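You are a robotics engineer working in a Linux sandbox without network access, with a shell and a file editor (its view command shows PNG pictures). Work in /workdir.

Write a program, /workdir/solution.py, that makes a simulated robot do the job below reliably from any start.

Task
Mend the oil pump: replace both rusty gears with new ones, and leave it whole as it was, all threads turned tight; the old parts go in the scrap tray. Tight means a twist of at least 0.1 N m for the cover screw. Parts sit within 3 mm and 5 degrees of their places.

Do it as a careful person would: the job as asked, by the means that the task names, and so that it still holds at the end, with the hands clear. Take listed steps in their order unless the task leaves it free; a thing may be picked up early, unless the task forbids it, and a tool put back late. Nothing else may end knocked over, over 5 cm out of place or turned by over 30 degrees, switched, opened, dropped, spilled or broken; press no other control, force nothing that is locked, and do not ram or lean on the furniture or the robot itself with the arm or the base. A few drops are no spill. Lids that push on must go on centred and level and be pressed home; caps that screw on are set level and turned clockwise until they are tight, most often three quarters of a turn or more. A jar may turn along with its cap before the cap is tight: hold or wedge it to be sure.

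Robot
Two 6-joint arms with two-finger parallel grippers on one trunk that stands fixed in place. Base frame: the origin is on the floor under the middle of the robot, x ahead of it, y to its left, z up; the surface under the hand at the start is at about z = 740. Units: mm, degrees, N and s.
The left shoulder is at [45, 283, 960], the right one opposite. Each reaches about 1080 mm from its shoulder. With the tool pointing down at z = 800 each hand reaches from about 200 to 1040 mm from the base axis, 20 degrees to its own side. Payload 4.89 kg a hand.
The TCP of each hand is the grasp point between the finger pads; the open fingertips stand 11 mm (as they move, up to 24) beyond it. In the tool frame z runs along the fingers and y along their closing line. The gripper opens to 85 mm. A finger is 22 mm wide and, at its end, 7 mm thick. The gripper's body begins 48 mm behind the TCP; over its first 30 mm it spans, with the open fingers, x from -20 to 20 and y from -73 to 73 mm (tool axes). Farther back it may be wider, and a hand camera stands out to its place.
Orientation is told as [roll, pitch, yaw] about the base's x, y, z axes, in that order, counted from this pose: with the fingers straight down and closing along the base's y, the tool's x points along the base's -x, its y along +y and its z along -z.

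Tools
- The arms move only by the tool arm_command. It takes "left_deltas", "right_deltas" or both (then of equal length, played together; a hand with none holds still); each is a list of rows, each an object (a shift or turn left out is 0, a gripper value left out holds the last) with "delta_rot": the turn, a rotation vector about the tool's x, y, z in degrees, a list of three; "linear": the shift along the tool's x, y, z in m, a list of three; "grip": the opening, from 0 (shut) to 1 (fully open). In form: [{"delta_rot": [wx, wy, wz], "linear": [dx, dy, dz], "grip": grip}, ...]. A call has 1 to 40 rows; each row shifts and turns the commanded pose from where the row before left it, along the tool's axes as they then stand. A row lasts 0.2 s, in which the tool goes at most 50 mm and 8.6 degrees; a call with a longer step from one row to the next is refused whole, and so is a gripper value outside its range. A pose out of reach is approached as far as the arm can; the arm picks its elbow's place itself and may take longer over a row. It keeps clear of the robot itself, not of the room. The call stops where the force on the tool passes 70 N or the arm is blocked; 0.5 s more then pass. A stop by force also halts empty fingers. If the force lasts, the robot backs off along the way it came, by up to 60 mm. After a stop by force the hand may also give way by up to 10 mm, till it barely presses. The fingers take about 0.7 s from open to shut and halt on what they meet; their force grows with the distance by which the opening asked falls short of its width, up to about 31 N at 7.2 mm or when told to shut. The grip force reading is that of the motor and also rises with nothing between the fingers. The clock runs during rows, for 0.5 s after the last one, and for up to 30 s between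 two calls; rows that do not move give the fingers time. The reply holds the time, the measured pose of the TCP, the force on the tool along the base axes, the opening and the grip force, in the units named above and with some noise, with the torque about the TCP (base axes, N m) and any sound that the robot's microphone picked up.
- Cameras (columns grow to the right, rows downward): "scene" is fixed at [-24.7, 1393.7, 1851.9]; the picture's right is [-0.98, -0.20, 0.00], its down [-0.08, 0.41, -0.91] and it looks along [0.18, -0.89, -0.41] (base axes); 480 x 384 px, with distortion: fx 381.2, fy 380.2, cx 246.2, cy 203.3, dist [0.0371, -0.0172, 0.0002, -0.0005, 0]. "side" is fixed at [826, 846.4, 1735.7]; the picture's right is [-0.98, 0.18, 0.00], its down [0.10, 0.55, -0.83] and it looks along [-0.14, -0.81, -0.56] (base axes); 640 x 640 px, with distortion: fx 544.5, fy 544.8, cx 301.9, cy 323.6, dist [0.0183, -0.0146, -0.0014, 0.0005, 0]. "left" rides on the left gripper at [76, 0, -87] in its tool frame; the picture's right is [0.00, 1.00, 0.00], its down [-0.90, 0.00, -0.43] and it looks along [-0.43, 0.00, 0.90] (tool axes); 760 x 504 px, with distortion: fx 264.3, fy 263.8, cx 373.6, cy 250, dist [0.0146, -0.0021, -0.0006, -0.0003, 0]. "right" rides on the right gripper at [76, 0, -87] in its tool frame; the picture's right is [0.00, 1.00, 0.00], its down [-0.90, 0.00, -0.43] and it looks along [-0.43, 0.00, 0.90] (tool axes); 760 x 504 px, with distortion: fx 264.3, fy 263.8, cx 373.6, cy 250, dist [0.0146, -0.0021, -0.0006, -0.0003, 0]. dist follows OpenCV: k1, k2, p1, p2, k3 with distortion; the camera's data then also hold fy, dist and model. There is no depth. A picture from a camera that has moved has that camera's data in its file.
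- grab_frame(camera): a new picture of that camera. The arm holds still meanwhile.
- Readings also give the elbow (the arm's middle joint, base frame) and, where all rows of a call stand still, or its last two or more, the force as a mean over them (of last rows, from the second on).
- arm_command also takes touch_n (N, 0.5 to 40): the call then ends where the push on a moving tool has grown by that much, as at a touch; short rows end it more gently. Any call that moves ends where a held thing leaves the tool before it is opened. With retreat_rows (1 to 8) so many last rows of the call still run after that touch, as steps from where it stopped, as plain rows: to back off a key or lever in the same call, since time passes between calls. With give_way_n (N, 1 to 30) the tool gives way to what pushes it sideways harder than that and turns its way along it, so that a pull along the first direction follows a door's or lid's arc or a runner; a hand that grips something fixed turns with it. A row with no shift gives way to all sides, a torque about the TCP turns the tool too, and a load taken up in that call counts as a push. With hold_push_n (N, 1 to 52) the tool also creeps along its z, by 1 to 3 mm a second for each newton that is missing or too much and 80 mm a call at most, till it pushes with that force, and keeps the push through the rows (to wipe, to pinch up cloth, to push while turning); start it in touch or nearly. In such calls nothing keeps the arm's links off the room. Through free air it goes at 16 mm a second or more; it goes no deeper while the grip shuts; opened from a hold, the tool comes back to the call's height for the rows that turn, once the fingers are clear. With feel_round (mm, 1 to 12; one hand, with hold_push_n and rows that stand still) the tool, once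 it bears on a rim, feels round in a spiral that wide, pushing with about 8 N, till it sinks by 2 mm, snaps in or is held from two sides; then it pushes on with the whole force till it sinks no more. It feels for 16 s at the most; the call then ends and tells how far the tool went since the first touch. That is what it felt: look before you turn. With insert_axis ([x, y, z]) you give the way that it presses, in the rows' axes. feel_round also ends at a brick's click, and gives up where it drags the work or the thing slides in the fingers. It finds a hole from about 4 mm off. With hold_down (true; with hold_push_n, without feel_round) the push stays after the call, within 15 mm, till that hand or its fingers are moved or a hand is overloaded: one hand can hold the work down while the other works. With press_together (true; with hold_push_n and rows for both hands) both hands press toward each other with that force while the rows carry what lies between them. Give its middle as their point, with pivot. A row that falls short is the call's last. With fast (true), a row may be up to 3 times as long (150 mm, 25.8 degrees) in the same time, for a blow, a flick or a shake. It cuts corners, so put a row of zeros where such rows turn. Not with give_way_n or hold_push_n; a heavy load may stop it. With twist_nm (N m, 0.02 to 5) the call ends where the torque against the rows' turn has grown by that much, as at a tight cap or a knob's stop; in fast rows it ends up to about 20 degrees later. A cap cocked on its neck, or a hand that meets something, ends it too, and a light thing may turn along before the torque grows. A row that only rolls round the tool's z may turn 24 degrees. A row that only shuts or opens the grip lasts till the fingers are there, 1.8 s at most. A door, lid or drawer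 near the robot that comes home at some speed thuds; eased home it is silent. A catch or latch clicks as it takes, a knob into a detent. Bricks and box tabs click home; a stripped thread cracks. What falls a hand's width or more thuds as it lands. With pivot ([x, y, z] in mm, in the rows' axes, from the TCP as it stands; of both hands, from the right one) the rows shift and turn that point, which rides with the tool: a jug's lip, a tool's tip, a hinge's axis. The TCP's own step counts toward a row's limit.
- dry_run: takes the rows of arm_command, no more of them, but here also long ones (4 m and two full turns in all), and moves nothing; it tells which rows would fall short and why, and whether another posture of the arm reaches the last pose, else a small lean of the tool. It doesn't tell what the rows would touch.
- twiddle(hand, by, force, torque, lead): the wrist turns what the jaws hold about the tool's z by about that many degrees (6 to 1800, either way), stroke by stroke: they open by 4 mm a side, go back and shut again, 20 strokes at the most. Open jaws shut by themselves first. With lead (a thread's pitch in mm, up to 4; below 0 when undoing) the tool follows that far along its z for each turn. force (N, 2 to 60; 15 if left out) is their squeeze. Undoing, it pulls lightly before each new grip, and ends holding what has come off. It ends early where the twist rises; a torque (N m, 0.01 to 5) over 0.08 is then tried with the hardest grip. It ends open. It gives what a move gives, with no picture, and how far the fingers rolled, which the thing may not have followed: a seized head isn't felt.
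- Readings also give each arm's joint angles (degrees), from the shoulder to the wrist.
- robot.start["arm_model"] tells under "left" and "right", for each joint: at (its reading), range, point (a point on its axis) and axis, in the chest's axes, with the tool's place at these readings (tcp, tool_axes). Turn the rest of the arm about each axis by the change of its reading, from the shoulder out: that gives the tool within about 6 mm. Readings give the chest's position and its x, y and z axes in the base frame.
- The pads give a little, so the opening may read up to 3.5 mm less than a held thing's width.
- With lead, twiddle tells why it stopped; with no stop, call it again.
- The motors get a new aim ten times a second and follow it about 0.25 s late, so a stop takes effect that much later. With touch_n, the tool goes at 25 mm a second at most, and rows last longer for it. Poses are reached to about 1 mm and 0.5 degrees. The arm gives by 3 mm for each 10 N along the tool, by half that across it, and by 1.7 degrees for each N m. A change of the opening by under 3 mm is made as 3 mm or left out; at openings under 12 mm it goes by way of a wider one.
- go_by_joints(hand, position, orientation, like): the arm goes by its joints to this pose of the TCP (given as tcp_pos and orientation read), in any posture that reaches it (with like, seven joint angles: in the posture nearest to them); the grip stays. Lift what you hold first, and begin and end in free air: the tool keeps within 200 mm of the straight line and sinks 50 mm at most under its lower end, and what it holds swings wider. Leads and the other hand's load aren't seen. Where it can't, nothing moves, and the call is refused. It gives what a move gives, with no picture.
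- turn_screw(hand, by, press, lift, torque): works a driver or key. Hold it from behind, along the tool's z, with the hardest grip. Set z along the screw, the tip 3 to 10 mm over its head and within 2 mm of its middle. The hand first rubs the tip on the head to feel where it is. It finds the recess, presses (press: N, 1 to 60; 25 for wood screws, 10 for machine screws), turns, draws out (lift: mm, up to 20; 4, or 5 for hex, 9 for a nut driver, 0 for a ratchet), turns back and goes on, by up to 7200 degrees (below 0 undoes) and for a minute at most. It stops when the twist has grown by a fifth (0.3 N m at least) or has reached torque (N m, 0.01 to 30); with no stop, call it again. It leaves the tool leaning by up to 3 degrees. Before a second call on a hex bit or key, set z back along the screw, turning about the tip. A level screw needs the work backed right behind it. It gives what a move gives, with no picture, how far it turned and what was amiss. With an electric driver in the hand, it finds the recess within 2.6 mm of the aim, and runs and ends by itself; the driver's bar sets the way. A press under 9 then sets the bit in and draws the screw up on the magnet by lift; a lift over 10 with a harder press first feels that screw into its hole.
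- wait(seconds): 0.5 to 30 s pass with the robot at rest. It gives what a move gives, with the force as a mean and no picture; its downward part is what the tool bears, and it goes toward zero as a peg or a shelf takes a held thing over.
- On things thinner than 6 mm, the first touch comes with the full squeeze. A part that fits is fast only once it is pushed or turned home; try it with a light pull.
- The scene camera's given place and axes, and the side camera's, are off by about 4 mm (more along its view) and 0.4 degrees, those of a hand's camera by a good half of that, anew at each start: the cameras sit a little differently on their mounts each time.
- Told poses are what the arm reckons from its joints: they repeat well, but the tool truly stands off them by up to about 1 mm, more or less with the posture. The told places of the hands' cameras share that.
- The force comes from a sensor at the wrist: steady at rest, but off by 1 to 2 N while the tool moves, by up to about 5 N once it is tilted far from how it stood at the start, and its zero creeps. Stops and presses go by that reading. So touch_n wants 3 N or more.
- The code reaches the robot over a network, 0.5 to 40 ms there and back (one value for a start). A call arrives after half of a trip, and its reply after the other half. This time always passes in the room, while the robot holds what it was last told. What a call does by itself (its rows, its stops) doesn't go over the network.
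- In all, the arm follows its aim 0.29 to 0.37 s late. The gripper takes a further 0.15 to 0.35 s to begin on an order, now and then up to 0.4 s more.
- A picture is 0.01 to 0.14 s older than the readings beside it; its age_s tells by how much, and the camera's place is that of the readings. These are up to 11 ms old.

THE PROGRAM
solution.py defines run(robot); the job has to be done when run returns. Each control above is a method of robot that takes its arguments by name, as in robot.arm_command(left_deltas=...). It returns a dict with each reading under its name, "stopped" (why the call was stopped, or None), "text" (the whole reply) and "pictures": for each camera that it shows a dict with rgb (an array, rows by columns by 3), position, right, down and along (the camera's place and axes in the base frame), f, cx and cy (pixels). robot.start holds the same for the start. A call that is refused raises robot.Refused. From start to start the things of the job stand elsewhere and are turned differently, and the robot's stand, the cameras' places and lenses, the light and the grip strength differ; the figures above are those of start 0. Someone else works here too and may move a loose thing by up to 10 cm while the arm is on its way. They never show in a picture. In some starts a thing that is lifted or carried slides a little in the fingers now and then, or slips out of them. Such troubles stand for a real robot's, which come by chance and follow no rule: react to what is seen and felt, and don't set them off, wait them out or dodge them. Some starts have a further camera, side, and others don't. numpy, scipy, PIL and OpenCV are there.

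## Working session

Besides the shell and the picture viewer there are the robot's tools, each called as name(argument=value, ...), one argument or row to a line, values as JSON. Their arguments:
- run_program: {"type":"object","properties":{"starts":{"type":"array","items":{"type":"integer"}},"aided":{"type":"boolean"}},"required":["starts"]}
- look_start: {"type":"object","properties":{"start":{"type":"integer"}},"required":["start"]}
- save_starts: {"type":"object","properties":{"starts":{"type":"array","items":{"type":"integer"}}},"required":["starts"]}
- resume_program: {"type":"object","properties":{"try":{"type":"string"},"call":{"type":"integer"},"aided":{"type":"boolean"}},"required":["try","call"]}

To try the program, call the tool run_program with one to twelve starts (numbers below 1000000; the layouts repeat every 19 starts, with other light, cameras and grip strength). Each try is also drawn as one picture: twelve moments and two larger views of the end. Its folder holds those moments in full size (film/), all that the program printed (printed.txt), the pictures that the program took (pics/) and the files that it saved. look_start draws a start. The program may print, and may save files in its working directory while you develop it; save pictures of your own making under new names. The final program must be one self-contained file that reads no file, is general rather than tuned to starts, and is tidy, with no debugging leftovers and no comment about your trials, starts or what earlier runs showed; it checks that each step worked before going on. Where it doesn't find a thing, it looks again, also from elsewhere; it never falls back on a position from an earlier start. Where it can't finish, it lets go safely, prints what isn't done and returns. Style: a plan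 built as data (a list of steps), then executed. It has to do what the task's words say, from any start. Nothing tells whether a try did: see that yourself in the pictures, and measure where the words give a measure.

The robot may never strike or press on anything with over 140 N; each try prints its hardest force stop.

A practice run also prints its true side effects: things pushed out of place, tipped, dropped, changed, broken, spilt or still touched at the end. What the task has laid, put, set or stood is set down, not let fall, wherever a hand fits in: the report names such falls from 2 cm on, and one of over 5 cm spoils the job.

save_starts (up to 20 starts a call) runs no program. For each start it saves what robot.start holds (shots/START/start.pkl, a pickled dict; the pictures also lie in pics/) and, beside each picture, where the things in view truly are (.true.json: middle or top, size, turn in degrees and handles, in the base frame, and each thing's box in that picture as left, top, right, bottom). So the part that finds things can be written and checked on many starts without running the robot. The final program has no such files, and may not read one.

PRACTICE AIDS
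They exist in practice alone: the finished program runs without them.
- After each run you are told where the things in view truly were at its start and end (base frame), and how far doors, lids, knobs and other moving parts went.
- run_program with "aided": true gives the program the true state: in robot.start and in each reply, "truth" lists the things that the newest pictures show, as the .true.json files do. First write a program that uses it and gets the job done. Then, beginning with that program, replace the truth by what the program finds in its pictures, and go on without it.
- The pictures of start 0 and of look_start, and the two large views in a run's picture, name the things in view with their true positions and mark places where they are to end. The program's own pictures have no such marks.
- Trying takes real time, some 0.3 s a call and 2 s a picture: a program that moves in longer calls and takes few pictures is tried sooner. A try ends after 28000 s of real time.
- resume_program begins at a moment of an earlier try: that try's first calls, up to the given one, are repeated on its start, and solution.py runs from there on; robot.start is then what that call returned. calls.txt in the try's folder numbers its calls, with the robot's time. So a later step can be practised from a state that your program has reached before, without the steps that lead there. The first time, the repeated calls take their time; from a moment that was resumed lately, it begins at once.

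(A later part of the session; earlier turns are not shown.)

```bash
cd /workdir && wc -l src/*.py && cat src/a_core.py
```

```text
  266 src/a_core.py
  359 src/b_vision.py
  663 src/c_job.py
 1288 total
"""Mend the oil pump: cover off, rusty gears to the scrap tray, new gears in, cover on, screws tight.

The left hand does the work. The right hand turns the screwdriver round for it and
holds it in between. The loosened screws stay in their holes in the cover.
Units are mm, degrees, N and N m; places are in the base frame unless said otherwise.
"""
import cv2
import numpy as np
from scipy import ndimage
from scipy.optimize import least_squares
from scipy.spatial.transform import Rotation

# ------------------------------------------------------------------ geometry

UP = np.array([0., 0., 1.])
ORIGIN = np.zeros(3)
TOOL_DOWN = np.diag([-1., 1., -1.])
CLEAR = 892.    # with the TCP this high, the hand and its load pass over the parts


class Trouble(Exception):
    """A step that did not work; back_to names an earlier step that has to be done again."""

    def __init__(self, why, back_to=None):
        super().__init__(why)
        self.back_to = back_to


def heading(angle):
    return np.array([np.cos(np.radians(angle)), np.sin(np.radians(angle)), 0.])


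def bearing(vector):
    return np.degrees(np.arctan2(vector[1], vector[0]))


def wrap(angle, period=360.):
    return (angle + period / 2) % period - period / 2


def unit(vector):
    return vector / max(np.linalg.norm(vector), 1e-9)


def at(point, z):
    return np.array([point[0], point[1], z], float)


def apart(a, b):
    """Distance seen from above."""
    return np.hypot(a[0] - b[0], a[1] - b[1])


def turn(rotvec):
    return Rotation.from_rotvec(np.asarray(rotvec, float), degrees=True).as_matrix()


def attitude(yaw, lean=(0., 0., 0.)):
    """Tool axes: fingers down, turned by yaw, then tipped by the level rotation vector lean."""
    return turn(lean) @ turn(yaw * UP) @ TOOL_DOWN


def yaw_and_lean(axes):
    pivot = np.cross(-UP, axes[:, 2])
    lean = unit(pivot) * np.degrees(np.arctan2(np.linalg.norm(pivot), -axes[2, 2]))
    return bearing(-turn(-lean) @ axes[:, 0]), lean


def axes_from(z, x):
    return np.column_stack([x, np.cross(z, x), z])


# ---------------------------------------------------------------------- arms

class Arms:
    """Both arms and the newest readings."""

    def __init__(self, robot):
        self.robot, self.reading = robot, robot.start
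        self.left, self.right = Arm(self, "left"), Arm(self, "right")


class Arm:
    STEP, TURN, ROLL, ROWS = 38., 8.3, 23.9, 40          # per row, and rows per call
    GIVE = np.array([.15, .15, .3])                      # mm per N along the tool's axes
    WRIST, LINK, OFFSET, SPAN = 242., 100., 134., 807.   # the arm's build, and its easy stretch
    FINGER, PAD = 23.5, 11.                              # the fingers' end beyond the TCP; half their width

    def __init__(self, arms, hand):
        self.arms, self.hand = arms, hand
        self.zero, self.zero_twist = np.zeros(3), np.zeros(3)
        self.taken, self.least = None, 0.
        self.side = 1. if hand == "left" else -1.
        start = arms.robot.start
        self.shoulder = np.add(start["arm_model"][hand]["point"][0], start["chest position"])

    def read(self, name):
        return np.array(self.arms.reading[f"{self.hand}_{name}"], float)

    @property
    def place(self):
        return self.read("tcp_pos")

    @property
    def axes(self):
        return Rotation.from_euler("xyz", self.read("orientation"), degrees=True).as_matrix() @ TOOL_DOWN

    @property
    def width(self):
        return float(self.read("width"))

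    @property
    def load(self):
        """What the fingers hold."""
        return self.taken if self.width > self.least else None

    @property
    def force(self):
        return self.read("ft_force") - self.zero

    @property
    def twist(self):
        """How hard the hand turns something clockwise."""
        return -(self.read("ft_torque") - self.zero_twist) @ self.axes[:, 2]

    def tare(self):
        self.zero, self.zero_twist = self.read("ft_force"), self.read("ft_torque")

    def point(self, offset):
        """Where a point that rides with the tool is now."""
        return self.place + self.axes @ offset

    def plane(self, place, axes):
        """The wrist, from the shoulder, and the heading of the arm's upright plane."""
        wrist = place - self.WRIST * axes[:, 2] - self.shoulder
        aside = np.degrees(np.arcsin(min(1., self.OFFSET / np.hypot(*wrist[:2]))))
        return wrist, bearing(wrist) + self.side * aside

    def reaches(self, place, axes, span=SPAN):
        wrist, angle = self.plane(place, axes)
        forearm_end = wrist - self.LINK * unit(np.cross(axes[:, 2], heading(angle + 90)))
        return np.hypot(forearm_end @ heading(angle), forearm_end[2]) <= span

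    def over(self, place, axes, height):
        """The point above place at this height, or as far up as the arm gets."""
        while height > place[2] and not self.reaches(at(place, height), axes):
            height -= 5.
        return at(place, max(height, place[2]))

    def drawn_in(self, place, axes):
        """place, drawn level toward the shoulder till the arm reaches it."""
        inward = unit(at(self.shoulder - place, 0.))
        return next((place + pull * inward for pull in range(80) if self.reaches(place + pull * inward, axes)), place)

    def lean_to_reach(self, point, offset, yaw, span=SPAN):
        """Tool axes, as upright as can be, that bring a point of the tool to a place."""
        across = heading(bearing(point - self.shoulder) - 90)
        for angle in np.arange(0., 60., .5):
            axes = attitude(yaw, angle * across)
            if self.reaches(point - axes @ offset, axes, span):
                return axes
        raise Trouble("a thing is out of reach")

    def grasp(self, point, yaw, tilt=0.):
        """A TCP pose with the pads on both sides of point and their lower corners at its height.
        The hand tilts about its closing line by tilt, or by more if it takes that to get there."""
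        way = 1. if tilt or heading(yaw) @ (point - self.shoulder) < 0 else -1.
        for angle in np.arange(tilt, 51., 2.5):
            axes = attitude(yaw) @ turn([0., way * angle, 0.])
            corner = point + way * np.interp(angle, [0., 30.], [self.PAD, 3.]) * heading(yaw)
            place = corner - axes @ [-way * self.PAD, 0., self.FINGER]
            if self.reaches(place, axes) and self.reaches(at(place, CLEAR), axes):
                return place, axes
        raise Trouble("a thing is out of reach")

    def rows(self, waypoints, offset, loaded):
        """Rows through waypoints (place, axes[, pace]) of a tool point; None is a pause."""
        place, axes = self.place, self.axes
        if loaded:
            place = place - axes @ (self.GIVE * (axes.T @ self.force))
        yaw, lean = yaw_and_lean(axes)
        joints = self.read("joint angles")
        yaw += 360. * np.round((self.side * (joints[6] - joints[0]) - yaw) / 360.)
        rows = []

        def only_rolls(goal, goal_lean):
            return np.linalg.norm(goal_lean - lean) < 1e-6 and np.linalg.norm(goal - place - axes @ offset) < 3.

        def segment(goal, goal_yaw, goal_lean, pace):
            nonlocal place, axes, yaw, lean
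            start, rolls = place + axes @ offset, only_rolls(goal, goal_lean)
            swing = np.hypot(goal_yaw - yaw, np.linalg.norm(goal_lean - lean))
            way = np.linalg.norm(goal - start) + np.radians(swing) * np.linalg.norm(offset[:2] if rolls else offset)
            limits = (1.3, self.ROLL) if rolls and swing > self.TURN else (self.STEP, self.TURN)
            count = int(np.ceil(max(way / limits[0] / pace, swing / limits[1] / pace, 1.)))
            for share in np.arange(1, count + 1) / count:
                new_axes = attitude(yaw + share * (goal_yaw - yaw), lean + share * (goal_lean - lean))
                new_place = start + share * (goal - start) - new_axes @ offset
                if share < 1. and swing > self.TURN and np.linalg.norm(goal - start) > 60.:
                    new_place = self.drawn_in(new_place, new_axes)
                spin = Rotation.from_matrix(axes.T @ new_axes).as_rotvec(degrees=True)
                rows.append({"linear": (axes.T @ (new_place - place) / 1000.).tolist(),
                             "delta_rot": np.round(spin, 5).tolist()})
                place, axes = new_place, new_axes
            yaw, lean = goal_yaw, goal_lean

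        for waypoint in waypoints:
            if waypoint is None:
                rows.append({})
                continue
            goal, goal_axes = np.asarray(waypoint[0], float), waypoint[1]
            goal_yaw, goal_lean = yaw_and_lean(goal_axes)
            middle = self.plane(goal - goal_axes @ offset, goal_axes)[1]
            goal_yaw = middle + wrap(goal_yaw - middle)
            if abs(goal_yaw - yaw) > 50. and not only_rolls(goal, goal_lean):
                middle = self.plane(place, axes)[1]
                segment(place + axes @ offset, np.clip(goal_yaw, middle - 160., middle + 160.), lean, 1.)
            segment(goal, goal_yaw, goal_lean, waypoint[2] if len(waypoint) > 2 else 1.)
        return rows

    def send(self, rows, **options):
        """Play rows; gives the reason if the robot stopped on the way."""
        if rows[0].get("grip"):
            self.taken = None
        load = self.load
        for first in range(0, len(rows), self.ROWS):
            reading = self.arms.reading = self.arms.robot.arm_command(
                **{f"{self.hand}_deltas": rows[first:first + self.ROWS]}, **options)
            if load and (not self.load or "left the tool" in (reading["stopped"] or "")):
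                self.taken = None
                raise Trouble(f"{load} slipped out of the {self.hand} hand")
            if reading["stopped"]:
                return reading["stopped"]
            if "out of reach" in reading["text"]:
                raise Trouble(f"the {self.hand} hand fell short")
        return None

    def push(self, *waypoints, offset=ORIGIN, opening=None, loaded=False, **options):
        """Go through waypoints where something may stop the hand; gives the reason if it did."""
        rows = self.rows(waypoints, offset, loaded)
        if opening is not None:
            rows[0]["grip"] = opening / 85.
        return self.send(rows, **options)

    def move(self, *waypoints, **options):
        """Go through waypoints where nothing should be in the way."""
        stopped = self.push(*waypoints, **options)
        if stopped:
            raise Trouble(f"the {self.hand} hand was stopped: {stopped}")

    def settle(self, point, axes, within=.6):
        """Take out what the last move left over."""
        if np.linalg.norm(self.place - point) > within:
            self.move((point, axes))

    def open(self, opening):
        self.send([{"grip": opening / 85.}])

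    def take(self, name, least, most):
        """Shut the fingers on a thing whose width lies between least and most."""
        opening = min(self.width, 85.)
        self.send([{"grip": 0.}])
        if not least < self.width < most:
            self.open(opening)
            raise Trouble(f"the {self.hand} hand did not get hold of {name}")
        self.taken, self.least = name, least
```

```bash
cd /workdir && cat src/b_vision.py
```

```text
# --------------------------------------------------------------------- parts
# Shapes are given in each part's own frame. The pump's x axis points at its single screw.

TABLE = 740.
PUMP_FACE, COVER_PLATE, COVER_RIDGE = 798., 8., 24.
SCREWS = np.array([[-40., -23., 0.], [-40., 23., 0.], [40., 0., 0.]])
SCREW_TOP = 810.
SEATED, FREE = 807.2, 812.9       # heights of the screwdriver's tip in a screw that is home, and in a free one
BORES = np.array([[-19.2, 0., 0.], [11.4, 0., 0.]])
GEAR_FACE, GEAR_TEETH, GEAR_PITCH = 42., 21., 36.
DRIVER_AXIS, DRIVER_GRIP, DRIVER_TIP = 17., -26., 48.
DRIVER_SAG, DRIVER_DROOP = 3.5, turn([0., 6., 0.])      # its handle tapers, so it lies tip down
TRAY_RIM, TRAY_FLOOR, TRAY_SIZE = 30., 4., (110., 150.)


def place_of(pose, local):
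    """Base-frame place of points given in the frame of a part with pose (place, angle)."""
    return pose[0] + np.asarray(local, float) @ turn(pose[1] * UP).T


def outline_of(polygon, step=1.):
    """Evenly spread points and outward normals of an anticlockwise polygon."""
    closed = np.vstack([polygon, polygon[:1]])
    length = np.r_[0., np.cumsum(np.linalg.norm(np.diff(closed, axis=0), axis=1))]
    marks = np.arange(0., length[-1], step)
    points = np.column_stack([np.interp(marks, length, closed[:, i]) for i in (0, 1)] + [0. * marks])
    normals = np.cross(np.roll(points, -1, 0) - np.roll(points, 1, 0), UP)
    return points, normals / np.linalg.norm(normals, axis=1, keepdims=True)


def cover_shape():
    discs = [(-40., -23., 9.), (-40., 23., 9.), (40., 0., 9.), (11.4, 0., 26.5)]
    rim = [[x, y] + r * heading(a)[:2] for x, y, r in discs for a in range(0, 360, 6)]
    return cv2.convexHull(np.float32(rim))[:, 0].astype(float)


COVER_SHAPE = cover_shape()
COVER_OUTLINE = outline_of(COVER_SHAPE)


def depth_in(shape, x, y):
    """How far points lie inside a convex polygon; below zero outside."""
    edges = np.roll(shape, -1, 0) - shape
    edges /= np.linalg.norm(edges, axis=1, keepdims=True)
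    return np.min([e[0] * (y - p[1]) - e[1] * (x - p[0]) for p, e in zip(shape, edges)], axis=0)


def mean_over(region):
    return region / region.sum()


# -------------------------------------------------------------------- vision

class View:
    """A picture of the left hand's camera, with the camera's corrected place."""

    def __init__(self, picture, tool_place, tool_axes, opening, mount, white):
        self.picture, self.tool, self.opening = picture, (tool_place, tool_axes), opening
        self.correct(mount)
        self.balance(white)

    def correct(self, mount):
        told = np.column_stack([self.picture[k] for k in ("right", "down", "along")])
        self.place, self.axes = self.picture["position"] + told @ mount[:3], told @ turn(mount[3:])

    def balance(self, white):
        """Colour maps, with the cover's colour as white."""
        self.rgb = cv2.GaussianBlur(np.float32(self.picture["rgb"]), (0, 0), .5)
        self.grey = self.rgb.mean(2) / white.mean()
        self.steel = self.rgb[..., 0] / white[0]
        r, g, b = np.moveaxis(np.log(cv2.GaussianBlur(self.rgb, (0, 0), .7) / np.float32(white) + .04), 2, 0)
        self.blue = np.clip((b - r - .05) / .1, 0, 1)
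        self.red = np.clip((r - g - .22) / .1, 0, 1)
        self.yellow = np.clip((g - b - 1.2 * abs(r - g) - .08) / .12, 0, 1)
        self.rust = self.red * np.clip((g - b - .14) / .1, 0, 1) * np.clip((.6 - self.grey) / .1, 0, 1)
        self.black = (1 - self.blue) * np.clip((.2 - r + b) / .1, 0, 1) * np.clip((.7 - self.grey) / .15, 0, 1)

    def pixel(self, points):
        camera = self.picture
        seen = (points - self.place) @ self.axes
        depth = np.maximum(seen[..., 2], 1.)
        x, y = seen[..., 0] / depth, seen[..., 1] / depth
        k1, k2, p1, p2, k3 = camera.get("dist", np.zeros(5))
        square = x * x + y * y
        near = np.minimum(square, 4.)
        gain = 1 + near * (k1 + near * (k2 + near * k3))
        return np.stack([camera["f"] * (x * gain + 2 * p1 * x * y + p2 * (near + 2 * x * x)) + camera["cx"],
                         camera.get("fy", camera["f"]) * (y * gain + 2 * p2 * x * y + p1 * (near + 2 * y * y))
                         + camera["cy"]], -1)

    def shows(self, points):
        """Whether points are in the picture and not behind the hand's own gripper."""
        pixel = self.pixel(points)
        clear = np.all((pixel > 1) & (pixel < np.subtract(self.grey.shape[::-1], 2)), -1)
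        eye, goal = (self.place - self.tool[0]) @ self.tool[1], (points - self.tool[0]) @ self.tool[1]
        for x in (12., 0., -12.):
            share = (eye[0] - x) / np.maximum(eye[0] - goal[..., 0], 1e-3)
            y, z = (eye[i] + share * (goal[..., i] - eye[i]) for i in (1, 2))
            beside = abs(y) - self.opening / 2
            finger = (z < 25.) & (beside > -1.5) & (beside < 16. + 1.1 * (25. - z))
            clear &= ~((share < 1.) & (finger | (z < -34.)))
        return clear

    def sample(self, image, points):
        pixel = np.float32(self.pixel(points))
        return cv2.remap(image, pixel[..., 0], pixel[..., 1], cv2.INTER_LINEAR, borderMode=cv2.BORDER_REPLICATE)


def level_grid(centre, radius, step):
    """A square of points on the level plane through centre."""
    marks = step * np.arange(-int(radius / step), int(radius / step) + 1)
    x, y = np.meshgrid(marks, marks)
    return centre + np.stack([x, y, 0. * x], -1)


def correlate(image, kernel):
    return cv2.filter2D(np.float32(image), -1, np.float32(kernel), borderType=cv2.BORDER_CONSTANT)


def search(view, scorer, size, centre, radius, angles, step):
    """The best (score, pose) of a part near centre. scorer(sample) gives a function that
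    scores every place of the grid, given the part's own coordinates round it."""
    grid = level_grid(centre, radius + size, step)
    shown = view.shows(grid)
    score_at = scorer(lambda image, lower=0.: view.sample(image, grid - lower * UP) * shown)
    around, best = level_grid(ORIGIN, size, step), (-np.inf, None)
    near = np.linalg.norm(grid - centre, axis=-1) <= radius
    for angle in angles:
        own = around @ turn(angle * UP)
        scores = np.where(near, score_at(own[..., 0], own[..., 1]), -np.inf)
        index = np.unravel_index(scores.argmax(), scores.shape)
        if scores[index] > best[0]:
            best = (scores[index], (grid[index], angle))
    return best


def find(view, scorer, size, centre, radius):
    """A coarse search at all angles, then a fine one."""
    _, pose = search(view, scorer, size, centre, radius, np.arange(-180., 180., 8.), 2.)
    return search(view, scorer, size, pose[0], 5., pose[1] + np.arange(-7., 7.5), .6)


def find_pump(view, centre, radius):
    """The shut pump: a bright cover with three black screw heads, on darker ground."""
    def scorer(sample):
        grey, shown = sample(view.grey), sample(np.ones_like(view.grey))

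        def score(x, y):
            depth = depth_in(COVER_SHAPE, x, y)
            to_screw = [np.hypot(x - s[0], y - s[1]) for s in SCREWS]
            plate = correlate(grey, mean_over((depth > 2.) & (np.min(to_screw, 0) > 7.)))
            heads = np.max([correlate(grey, mean_over(d < 4.)) for d in to_screw], 0)
            band = mean_over((depth < -2.) & (depth > -10.))
            whole = correlate(shown, band) > .9
            return whole * (plate - np.maximum(heads, .8 * correlate(grey, band))) / (plate + .3)
        return score
    return find(view, scorer, 66., centre, radius)


def find_cover(view, centre, radius):
    """The cover as it lies on the bench."""
    def scorer(sample):
        bright = sample(np.clip((view.grey - .45) / .25, 0, 1) * (1 - view.blue))
        blue = sample(view.blue)

        def score(x, y):
            depth = depth_in(COVER_SHAPE, x, y)
            to_screw = np.min([np.hypot(x - s[0], y - s[1]) for s in SCREWS], 0)
            return (correlate(bright, mean_over((depth > 0.) & (to_screw > 9.)) - .3 * mean_over(to_screw < 4.))
                    * correlate(blue, mean_over((depth < 0.) & (depth > -10.))))
        return score
    return find(view, scorer, 66., centre, radius)


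def find_driver(view, centre, radius):
    """The lying screwdriver: yellow cap, black handle, yellow collar. Its x axis points at the tip."""
    def scorer(sample):
        yellow, black, ground = sample(view.yellow), sample(view.black), sample(view.blue + view.red, 5.5)

        def score(x, y):
            half = np.interp(x, [-51., -48., -43., -24., -9., 5.], [0., 11., 17., 17., 13., 13.], left=-1, right=-1)
            body = abs(y) < half
            cap, collar, handle = body & (x < -43.), body & (x > -9.), body & (x >= -43.) & (x <= -9.)
            around = ~body & (x > -58.) & (x < 12.) & (abs(y) < 24.)
            front = (x > 14.) & (x < DRIVER_TIP - 3.)
            in_yellow = .15 * mean_over(cap) + .3 * mean_over(collar) - .3 * mean_over(handle) - .3 * mean_over(around)
            in_black = .25 * mean_over(handle) - .15 * mean_over(around)
            in_ground = .3 * mean_over(front & (abs(abs(y) - 8.) < 3.)) - .3 * mean_over(front & (abs(y) < 2.5))
            return correlate(yellow, in_yellow) + correlate(black, in_black) + correlate(ground, in_ground)
        return score
    return find(view, scorer, 62., centre, radius)


def find_tray(view, centre, radius):
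    def scorer(sample):
        red = sample(view.red)

        def score(x, y):
            depth = np.minimum(TRAY_SIZE[0] / 2 - abs(x), TRAY_SIZE[1] / 2 - abs(y))
            return correlate(red, mean_over((depth > 0.) & (depth < 20.)) - mean_over((depth < 0.) & (depth > -12.)))
        return score
    return find(view, scorer, 108., centre, radius)


def find_tip(view, point, radius):
    """The screwdriver's dark tip near point, seen against the bright cover."""
    def scorer(sample):
        grey = sample(view.grey)
        dark = np.clip((.85 - grey / np.percentile(grey, 70)) / .22, 0., 1.)

        def score(x, y):
            depth = np.minimum(2.7 - abs(y), (.85 - 1.25 * x - abs(y)) / 1.6)
            rim = (depth < 0.) & (depth > -2.) & (x > -5.)
            return correlate(dark, mean_over((depth > 0.) & (x > -5.)) - .5 * mean_over(rim & (abs(y) > 2.7))
                             - .5 * mean_over(rim & (abs(y) <= 2.7)))
        return score
    score, pose = search(view, scorer, 6., point, radius, [bearing(view.tool[1][:, 0])], .15)
    return score, pose[0]


def star_map(view, grid, step):
    """For each place of the grid, how much it looks like a ten-toothed wheel; the angle gives the teeth."""
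    shown = view.shows(grid)
    image = view.sample(view.steel, grid)
    around = level_grid(ORIGIN, 19., step)
    radius, angle = np.hypot(around[..., 0], around[..., 1]), np.arctan2(around[..., 1], around[..., 0])
    ring = mean_over(np.clip(3.5 - abs(radius - 14.5), 0., 1.5))
    wave = correlate(image, ring * np.cos(10 * angle)) + 1j * correlate(image, ring * np.sin(10 * angle))
    spread = correlate(image ** 2, ring) - correlate(image, ring) ** 2
    return wave * np.sqrt(2 / (np.maximum(spread, 0.) + .002)) * (correlate(shown, ring) > .8)


def find_gears(view, centre, radius, step=1.):
    """(score, pose) of the gears that stand with their faces at centre's height, the best first."""
    grid = level_grid(centre, radius + 20., step)
    wave = star_map(view, grid, step)
    scores = abs(wave) * (np.linalg.norm(grid - centre, axis=-1) <= radius)
    peaks = np.argwhere((scores == ndimage.maximum_filter(scores, int(30 / step))) & (scores > .3))
    found = [(scores[i, j], (grid[i, j], np.degrees(np.angle(wave[i, j])) / 10)) for i, j in peaks]
    return sorted(found, key=lambda gear: -gear[0])


def measure_gear(view, place):
    """(score, pose) of the gear that stands within a few mm of place."""
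    return (find_gears(view, place, 3., .25) or [(0., None)])[0]


def find_new_gear(view, centre, radius, pump):
    for _, (place, _) in find_gears(view, centre, radius):
        if apart(place, pump[0]) > 50. and view.sample(view.red, level_grid(place, 8., 2.)).mean() < .3:
            return measure_gear(view, place)
    return 0., None


def find_lying_gear(view, centre, radius):
    """A new gear on its side: a cross with stripes along it. Its x axis points at the short stub."""
    def scorer(sample):
        steel, bench = sample(np.clip(1 - view.blue - view.red - view.yellow, 0, 1)), sample(view.blue)
        down, right = np.gradient(np.log(sample(view.grey) + .1))
        grain = steel * (right + 1j * down) ** 2

        def score(x, y):
            along = np.gradient(x, axis=1).mean() + 1j * np.gradient(x, axis=0).mean()
            teeth = mean_over((abs(x) < 10.5) & (abs(y) < 17.))
            ends = mean_over((abs(x) > 10.5) & (x > -31.5) & (x < 24.5) & (abs(y) < 6.))
            notches = mean_over((abs(x) > 13.) & (abs(x) < 26.) & (abs(y) > 8.) & (abs(y) < 18.))
            beyond = mean_over((abs(abs(x + 3.5) - 31.5) < 3.) & (abs(y) < 6.) | (abs(x) < 10.5) & (abs(abs(y) - 22.) < 3.))
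            stripes = -correlate((grain * abs(along) ** 2 / along ** 2).real, teeth) / (correlate(abs(grain), teeth) + 1e-3)
            return (correlate(steel, .6 * teeth + .4 * ends) * correlate(bench, .5 * notches + .5 * beyond)
                    * np.clip(.4 + stripes, 0., 1.))
        return score
    return find(view, scorer, 40., centre, radius)


def find_rust(view, centre, radius, usable):
    """The largest rusty patch among the places that are usable; its x axis lies along it."""
    grid = level_grid(centre, radius, 1.5)
    rust = view.sample(view.rust, grid) * view.shows(grid) * usable(grid)
    size = correlate(rust, mean_over(np.linalg.norm(level_grid(ORIGIN, 18., 1.5), axis=-1) < 18.))
    middle = grid[np.unravel_index(size.argmax(), size.shape)]
    weight = mean_over(rust * (np.linalg.norm(grid - middle, axis=-1) < 36.) + 1e-9)
    middle = np.tensordot(weight, grid, 2)
    spread = np.sum(weight * ((grid - middle) @ [1., 1j, 0.]) ** 2)
    return size.max(), (middle, np.degrees(np.angle(spread)) / 2)


def free_ground(view, grid, step, size, angle):
    """For each place of the grid, whether a box of this size lies wholly on the bare blue bench."""
    own = level_grid(ORIGIN, np.hypot(*size) / 2, step) @ turn(angle * UP)
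    box = (abs(own[..., 0]) <= size[0] / 2) & (abs(own[..., 1]) <= size[1] / 2)
    bare = [(view.sample(view.blue, grid + height * UP) > .3) & view.shows(grid + height * UP)
            for height in (0., GEAR_FACE / 2, GEAR_FACE)]
    return correlate(np.all(bare, 0), mean_over(box)) > .995


def fit_outline(view, outline, pose):
    """Pull a bright part's level outline on to the picture's edges; gives the pose and the share that fits."""
    place, angle = np.array(pose[0]), pose[1]
    for reach in (5., 2.5, 1.5, 1.):
        points, normals = place_of((place, angle), outline[0]), outline[1] @ turn(angle * UP).T
        marks = np.arange(-reach - .6, reach + .61, .1)
        across = points[:, None] + marks[:, None] * normals[:, None]
        fall = -ndimage.gaussian_filter1d(view.sample(view.grey, across), 3., axis=1, order=1)[:, 6:-6]
        found, strength = marks[6:-6][fall.argmax(1)], fall.max(1)
        keep = view.shows(across[:, ::6]).all(1)
        if keep.sum() < 20:
            return pose, 0.
        weight = np.clip(strength / max(np.median(strength[keep]), 1e-4), 0., 1.) * keep
        arm = points - place
        system = np.column_stack([normals[:, :2], np.cross(arm, normals)[:, 2]])
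        change = np.zeros(3)
        for scale in (reach, reach / 2, .4, .3, .3):
            trust = weight / (1 + ((found - system @ change) / scale) ** 2)
            change = np.linalg.lstsq(system * trust[:, None], found * trust, rcond=None)[0]
        place, angle = place + at(change, 0.), angle + np.degrees(change[2])
    return (place, angle), np.mean((abs(found - system @ change) < .5)[keep] & (weight[keep] > .25))


def dark_spot(view, point, radius, reach):
    """The middle of a round dark spot near point, on point's level plane, or None."""
    step = .25
    grid = level_grid(point, reach + radius + 4., step)
    grey = view.sample(view.grey, grid)
    around = np.linalg.norm(level_grid(ORIGIN, radius + 3., step), axis=-1)
    contrast = correlate(grey, mean_over((around > radius + .5) & (around < radius + 3.)) - mean_over(around < radius))
    contrast[np.linalg.norm(grid - point, axis=-1) > reach] = -1.
    middle = grid[np.unravel_index(contrast.argmax(), contrast.shape)]
    for _ in range(3):
        distance = np.linalg.norm(grid - middle, axis=-1)
        dark, light = np.median(grey[distance < radius]), np.median(grey[abs(distance - radius - 2.) < 1.])
        if dark > .6 * light or not view.shows(grid[distance < radius + 2.]).all():
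            return None
        weight = np.clip(.5 + 3. * ((dark + light) / 2 - grey) / (light - dark), 0., 1.) * (distance < radius + 2.)
        middle = np.tensordot(mean_over(weight), grid, 2)
    return middle


def calibrate(views, pump):
    """From pictures of the three screw heads, all round: the camera's error on its mount,
    the pump's pose and the scatter left, in pixels."""
    mount, height = np.zeros(6), SCREW_TOP - 2.5
    unknown = np.r_[mount, pump[0][:2], height, pump[1]]
    for reach in (7., 2.):
        heads = place_of((unknown[6:9], unknown[9]), SCREWS)
        spots = [(view, i, dark_spot(view, heads[i], 5.3, reach)) for view in views for i in range(3)]
        spots = [(view, i, view.pixel(spot)) for view, i, spot in spots if spot is not None]
        if len(spots) < 2 * len(views):
            return np.zeros(6), pump, np.inf

        def misses(guess):
            for view in views:
                view.correct(guess[:6])
            heads = place_of((guess[6:9], guess[9]), SCREWS)
            return np.r_[np.ravel([view.pixel(heads[i]) - pixel for view, i, pixel in spots]) / .4,
                         guess[:6] / [2., 2., 4., .4, .4, .4], (guess[8] - height) / .5]
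        unknown = least_squares(misses, unknown, loss="soft_l1", f_scale=1.5).x
        scatter = .4 * np.sqrt(np.mean(misses(unknown)[:-7] ** 2))
    return unknown[:6], (at(unknown[6:8], PUMP_FACE), unknown[9]), scatter
```

```bash
cd /workdir && sed -n 1,330p src/c_job.py
```

```text
# -------------------------------------------------------- the state of the job

CREEP, SLOW = .035, .3      # paces, as shares of the arm's full speed
CAMERA = np.array([76., 0., -87.])
LOOKOUTS = [(740., 20.), (680., 200.), (820., 100.)]
BENCH_SPOTS = [(-110., -45., 0.), (130., -45., 0.), (-330., -45., 0.), (0., -110., 0.), (-220., -110., 0.)]
DRIVER, COVER, OLD_GEAR, NEW_GEAR = "the screwdriver", "the cover", "a rusty gear", "a new gear"


class Hold:
    """How a part lies in the left hand: its origin and axes in the tool's frame."""

    def __init__(self, arm, place, axes):
        self.offset, self.axes = arm.axes.T @ (place - arm.place), arm.axes.T @ axes

    def shift(self, pose):
        """The part was seen at this pose in its own former frame."""
        self.offset, self.axes = self.offset + self.axes @ pose[0], self.axes @ turn(pose[1] * UP)

    def tool(self, place, axes):
        """The TCP pose that puts the part's frame at place, with these axes."""
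        tool_axes = axes @ self.axes.T
        return place - tool_axes @ self.offset, tool_axes

    def level(self, place, angle):
        return self.tool(place, turn(angle * UP))


class Job:
    def __init__(self, robot):
        self.robot, self.arms = robot, Arms(robot)
        self.left, self.right = self.arms.left, self.arms.right
        self.mount, self.white = np.zeros(6), np.full(3, 170.)
        self.pump = self.screws = self.tray = self.cover = self.driver_home = None
        self.hold = self.driver_way = self.tip = self.came_from = None
        self.teeth = 0.

    def look(self, hold=None):
        """A picture from the left hand; given a hold, in the held part's own frame."""
        picture = dict(self.robot.grab_frame(camera="left")["pictures"]["left"])
        place, axes = self.left.place, self.left.axes
        if hold is not None:
            into, origin = (axes @ hold.axes).T, place + axes @ hold.offset
            picture.update({name: into @ picture[name] for name in ("right", "down", "along")},
                           position=into @ (picture["position"] - origin))
            place, axes = into @ (place - origin), into @ axes
        return View(picture, place, axes, self.left.width, self.mount, self.white)

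    def travel(self, place, axes, height=CLEAR, opening=None):
        """Take the left hand up, across and down to a pose, and let it come to rest."""
        arm = self.left
        waypoints = [(arm.over(arm.place, arm.axes, height), arm.axes)] if arm.place[2] < height - 3. else []
        waypoints += [(arm.over(place, axes, height), axes)] if place[2] < height - 3. else []
        arm.move(*waypoints, (place, axes), None, opening=opening)

    def look_at(self, spot, height=260., yaw=None):
        offset = CAMERA + height * np.array([-.14, 0., 1.])
        axes = self.left.lean_to_reach(at(spot, TABLE), offset, self.pump[1] + 90. if yaw is None else yaw)
        self.travel(at(spot, TABLE) - axes @ offset, axes)
        return self.look()

    def approach(self, place, axes):
        """Go down to a pose among the parts, ready to stop at a touch."""
        if self.left.push((place, axes, SLOW / 2), None, touch_n=8.):
            raise Trouble("something is in the hand's way")

    def lower(self, place, axes, force=4., pace=CREEP):
        """Creep toward a pose until something is touched; gives whether it was."""
        self.left.tare()
        return bool(self.left.push((place, axes, pace), touch_n=force))

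    def feel_for_hole(self, poses, clear, deep, force):
        """Lower the load gently toward one pose after another, from clear above it, till it comes
        within deep of one. Gives that pose, or else the one that it came nearest to."""
        gaps = []
        for place, axes in poses:
            self.left.move((at(self.left.place, place[2] + clear), self.left.axes, SLOW), (place + clear * UP, axes), None)
            self.lower(place + (deep - 2.) * UP, axes, force, CREEP / 2)
            gaps.append(self.left.place[2] - place[2])
            if gaps[-1] < deep:
                return place, axes
        place, axes = poses[np.argmin(gaps)]
        self.left.move((at(self.left.place, place[2] + clear), self.left.axes, SLOW), (place + clear * UP, axes), None)
        return place, axes

    def set_down(self, place, axes, rise=85.):
        """Lower the load till it rests on what is under this pose, let go and rise."""
        self.approach(place + 15. * UP, axes)
        if not self.lower(place - 10. * UP, axes):
            raise Trouble(f"{self.left.load} found nothing to rest on")
        self.left.open(self.left.width + 24.)
        self.left.move((self.left.over(place, axes, place[2] + rise), axes, 2 * SLOW), None)

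    def put_back(self):
        """Set the load down where it was taken up."""
        place, axes = self.came_from
        self.travel(place + 45. * UP, axes)
        self.set_down(place, axes)

    def seek(self, name, finder, least, height, hover, last_seen=None):
        """The pose of a part, from close above it. The hand stays there."""
        def sightings():
            if last_seen is not None:
                yield last_seen
            for yaw in (self.pump[1] + 90., self.pump[1] + 135.):
                for spot in place_of(self.pump, BENCH_SPOTS):
                    score, pose = finder(self.look_at(spot, yaw=yaw), at(spot, height), 220.)
                    if score > .8 * least:
                        yield pose

        for pose in sightings():
            for _ in range(4):
                hover(pose)
                score, seen = finder(self.look(), at(pose[0], height), 110.)
                if score < least:
                    break
                if apart(seen[0], pose[0]) < 8. and abs(wrap(seen[1] - pose[1])) < 40.:
                    return seen
                pose = seen
        raise Trouble(f"{name} was not found")

    def free_spot(self, size):
        """A bare place on the bench for a thing of this size, near the pump and within easy reach."""
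        step = 4.
        grid = level_grid(at(self.pump[0], TABLE), 340., step)
        own = (grid - self.pump[0]) @ turn(self.pump[1] * UP)
        allowed = (own[..., 1] < 30.) & (own[..., 0] < 120.) & (np.linalg.norm(grid - self.left.shoulder, axis=-1) < 880.)
        free = np.zeros_like(allowed)
        for spot in place_of(self.pump, BENCH_SPOTS):
            free |= allowed & free_ground(self.look_at(spot), grid, step, size, self.pump[1])
            room = np.minimum(step * ndimage.distance_transform_edt(free), 20.)
            if room.max() >= 12.:
                break
        if not free.any():
            raise Trouble("there is no room on the bench")
        merit = np.where(free, room - .03 * np.linalg.norm(own, axis=-1), -np.inf)
        return grid[np.unravel_index(merit.argmax(), merit.shape)]


# ------------------------------------------------------------------ the pump

def find_the_pump(job):
    """Find the pump, then circle over it to measure both it and the camera's place on the hand."""
    for spot in LOOKOUTS:
        view = job.look_at(spot, 380., -45.)
        score, pump = find_pump(view, at(spot, SCREW_TOP - 3.), 250.)
        if score > .35:
            break
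    else:
        raise Trouble("the pump was not found")
    job.white = np.median(view.sample(view.rgb, place_of(pump, level_grid(ORIGIN, 14., 2.))), (0, 1))
    view.balance(job.white)
    views, centre, offset = [view], at(pump[0], SCREW_TOP), np.array([0., 0., 60.])
    for yaw in pump[1] + np.array([270., 180., 90., 0.]):
        axes = job.left.lean_to_reach(centre, offset, yaw)
        job.travel(centre - axes @ offset, axes, height=0.)
        views.append(job.look())
    mount, pump, scatter = calibrate(views, pump)
    if scatter > .6:
        raise Trouble("the pump's screws were not seen well")
    job.mount, job.pump, job.screws = mount, pump, place_of((at(pump[0], SEATED), pump[1]), SCREWS)


# ----------------------------------------------------------- the screwdriver

# Place and axes of the screwdriver, tip down, where the hands pass it to each other.
STATION = np.array([627., 3., 963.]), turn(-145. * UP) @ turn([-12., -33., 0.]) @ axes_from(heading(-90.), -UP)


def right_hand_at_shaft(back=0.):
    place, axes = STATION
    return place + axes @ [23., 13. + back, 0.], axes_from(-axes[:, 1], axes[:, 0])


def left_hand_at_handle(way, back=0., roll=0.):
    place, axes = STATION
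    if way == "along":
        return place + axes @ [DRIVER_GRIP + 4. - back, 0., 0.], axes_from(axes[:, 0], axes[:, 2]) @ turn(roll * UP)
    axes = axes @ DRIVER_DROOP.T
    return place + axes @ [DRIVER_GRIP, 0., 12. + back], axes_from(-axes[:, 2], axes[:, 0])


def lying(driver):
    return driver[0] - DRIVER_SAG * UP, turn(driver[1] * UP) @ DRIVER_DROOP


def part_hands(job):
    """Leave the screwdriver to the left hand if it has it, else to the right one, and make room."""
    left, right = job.left, job.right
    if np.linalg.norm(right.place - STATION[0]) > 120.:
        return
    if left.load == DRIVER:
        right.open(40.)
    elif np.linalg.norm(left.place - STATION[0]) < 60.:
        left.open(80.)
        left.push((left.drawn_in(left.point([0., 0., -58.]), left.axes), left.axes))
    right.move(right_hand_at_shaft(70.), (place_of(job.pump, [280., 120., 200.]), attitude(-20.)))


def pick_up_driver(job):
    def grasp(pose):
        return job.left.grasp(at(place_of(pose, [DRIVER_GRIP, 0., 0.]), TABLE + 2.), pose[1] + 180.)

    def hover(pose):
        place, axes = grasp(pose)
        job.travel(place + 85. * UP, axes, opening=55.)

    driver = job.seek(DRIVER, find_driver, .55, TABLE + DRIVER_AXIS, hover, job.driver_home)
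    place, axes = grasp(driver)
    job.left.move((place + 55. * UP, axes))
    job.approach(place, axes)
    job.left.take(DRIVER, 30., 39.)
    job.driver_home = job.driver_home or driver
    job.driver_way, job.hold = "across", Hold(job.left, *lying(driver))
    job.left.move((place + 40. * UP, axes, SLOW), (at(place, CLEAR), axes), None)


def give_driver_to_right_hand(job):
    place, axes = STATION
    if job.driver_way == "along":
        tool_axes = left_hand_at_handle("along")[1]
        job.travel(place + DRIVER_TIP * axes[:, 0] - tool_axes @ job.tip, tool_axes, height=CLEAR + 30.)
    else:
        job.travel(*job.hold.tool(place, axes), height=CLEAR + 30.)
    job.right.move(right_hand_at_shaft(70.), (*right_hand_at_shaft(), SLOW), opening=40.)
    job.right.take(DRIVER, 3., 9.)
    job.left.open(55.)


def take_driver_from_right_hand(job, way):
    def grip(roll):
        job.left.open(55.)
        place, axes = left_hand_at_handle(way, roll=roll)
        job.left.move((place, axes), None)
        job.left.settle(place, axes)
        job.left.take(DRIVER, 30., 39.)
        return job.left.width

    if np.linalg.norm(job.right.place - right_hand_at_shaft()[0]) > 10.:
        job.travel(*left_hand_at_handle(way, back=58.), height=CLEAR + 30., opening=80.)
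        job.right.move(right_hand_at_shaft(70.), right_hand_at_shaft())
    # The handle has three lobes: from behind, it only sits firmly where it is narrowest.
    widths = {}
    for roll in (0., 30., 15., -15.):
        widths[roll] = grip(roll)
        if way == "across" or widths[roll] < 34.1:
            break
    else:
        grip(min(widths, key=widths.get))
    job.driver_way, job.hold = way, Hold(job.left, *STATION)
    job.tip = np.array([0., 0., DRIVER_TIP - DRIVER_GRIP - 4.])
    part_hands(job)


def hold_driver(job, way):
    """Have the screwdriver in the left hand, held "across" or "along" its handle."""
    if DRIVER not in (job.left.load, job.right.load):
        pick_up_driver(job)
    if job.left.load == DRIVER and job.driver_way != way:
        give_driver_to_right_hand(job)
    if job.left.load != DRIVER:
        take_driver_from_right_hand(job, way)
    if job.left.load != DRIVER:
        raise Trouble("the screwdriver was lost between the hands")


def free_left_hand(job):
    if job.left.load == DRIVER:
        give_driver_to_right_hand(job)
        part_hands(job)


def put_driver_back(job):
    hold_driver(job, "across")
    place, axes = job.hold.tool(*lying(job.driver_home))
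    job.travel(place + 60. * UP, axes, height=CLEAR + 30.)
    job.set_down(place, axes)
    score, seen = find_driver(job.look(), job.driver_home[0], 30.)
    if score < .5 or abs(wrap(seen[1] - job.driver_home[1])) > 20.:
        raise Trouble("the screwdriver does not lie in its place")


# ---------------------------------------------------------------- the screws

def ring(radius, count):
    """The middle, then points round it."""
    return [ORIGIN] + [radius * heading(angle) for angle in np.arange(count) * 360. / count]


class Stroker:
    """Turns a screw stroke by stroke. From where the bit sits in each stroke, it learns
    the screw's axis and the tip's place in the hand."""
    OUT, IN = 1., -1.
    SWEEP, PRESS = 273., 2.2

    def __init__(self, job, index, way):
        self.job, self.arm, self.index, self.way = job, job.left, index, way
        self.screw, self.tip, self.doubt = job.screws[index].copy(), job.tip, np.eye(4)
        axes = self.arm.lean_to_reach(at(self.screw, SCREW_TOP + 15.), self.tip, 0.)
        self.lean = yaw_and_lean(axes)[1]
        self.middle = self.arm.plane(self.screw - axes @ self.tip, axes)[1]
        self.height, self.heights, self.strokes = self.screw[2], [], 0
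        job.screws[index, 2] = SEATED       # till this work is done, it may stand as low as that

    @property
    def yaw(self):
        return wrap(yaw_and_lean(self.arm.axes)[0] - self.middle)

    def advance(self, strokes):
        """How far the last strokes have moved the screw."""
        return abs(self.heights[-1] - self.heights[-1 - strokes]) if len(self.heights) > strokes else np.inf

    @property
    def stalled(self):
        return self.advance(3) < .75

    def reverse(self):
        self.way, self.heights = -self.way, []

    def pose(self, height, yaw, pace=1.):
        return at(self.screw, height), attitude(self.middle + yaw, self.lean), pace

    @property
    def rides(self):
        """Whether the tip stands on top of the head instead of in its recess."""
        return self.arm.point(self.tip)[2] > self.height + 1.9

    def feel(self):
        axes = self.arm.axes
        seen = (self.arm.place + axes[:, 2] * self.tip[2] + .1 * self.arm.force)[:2]
```

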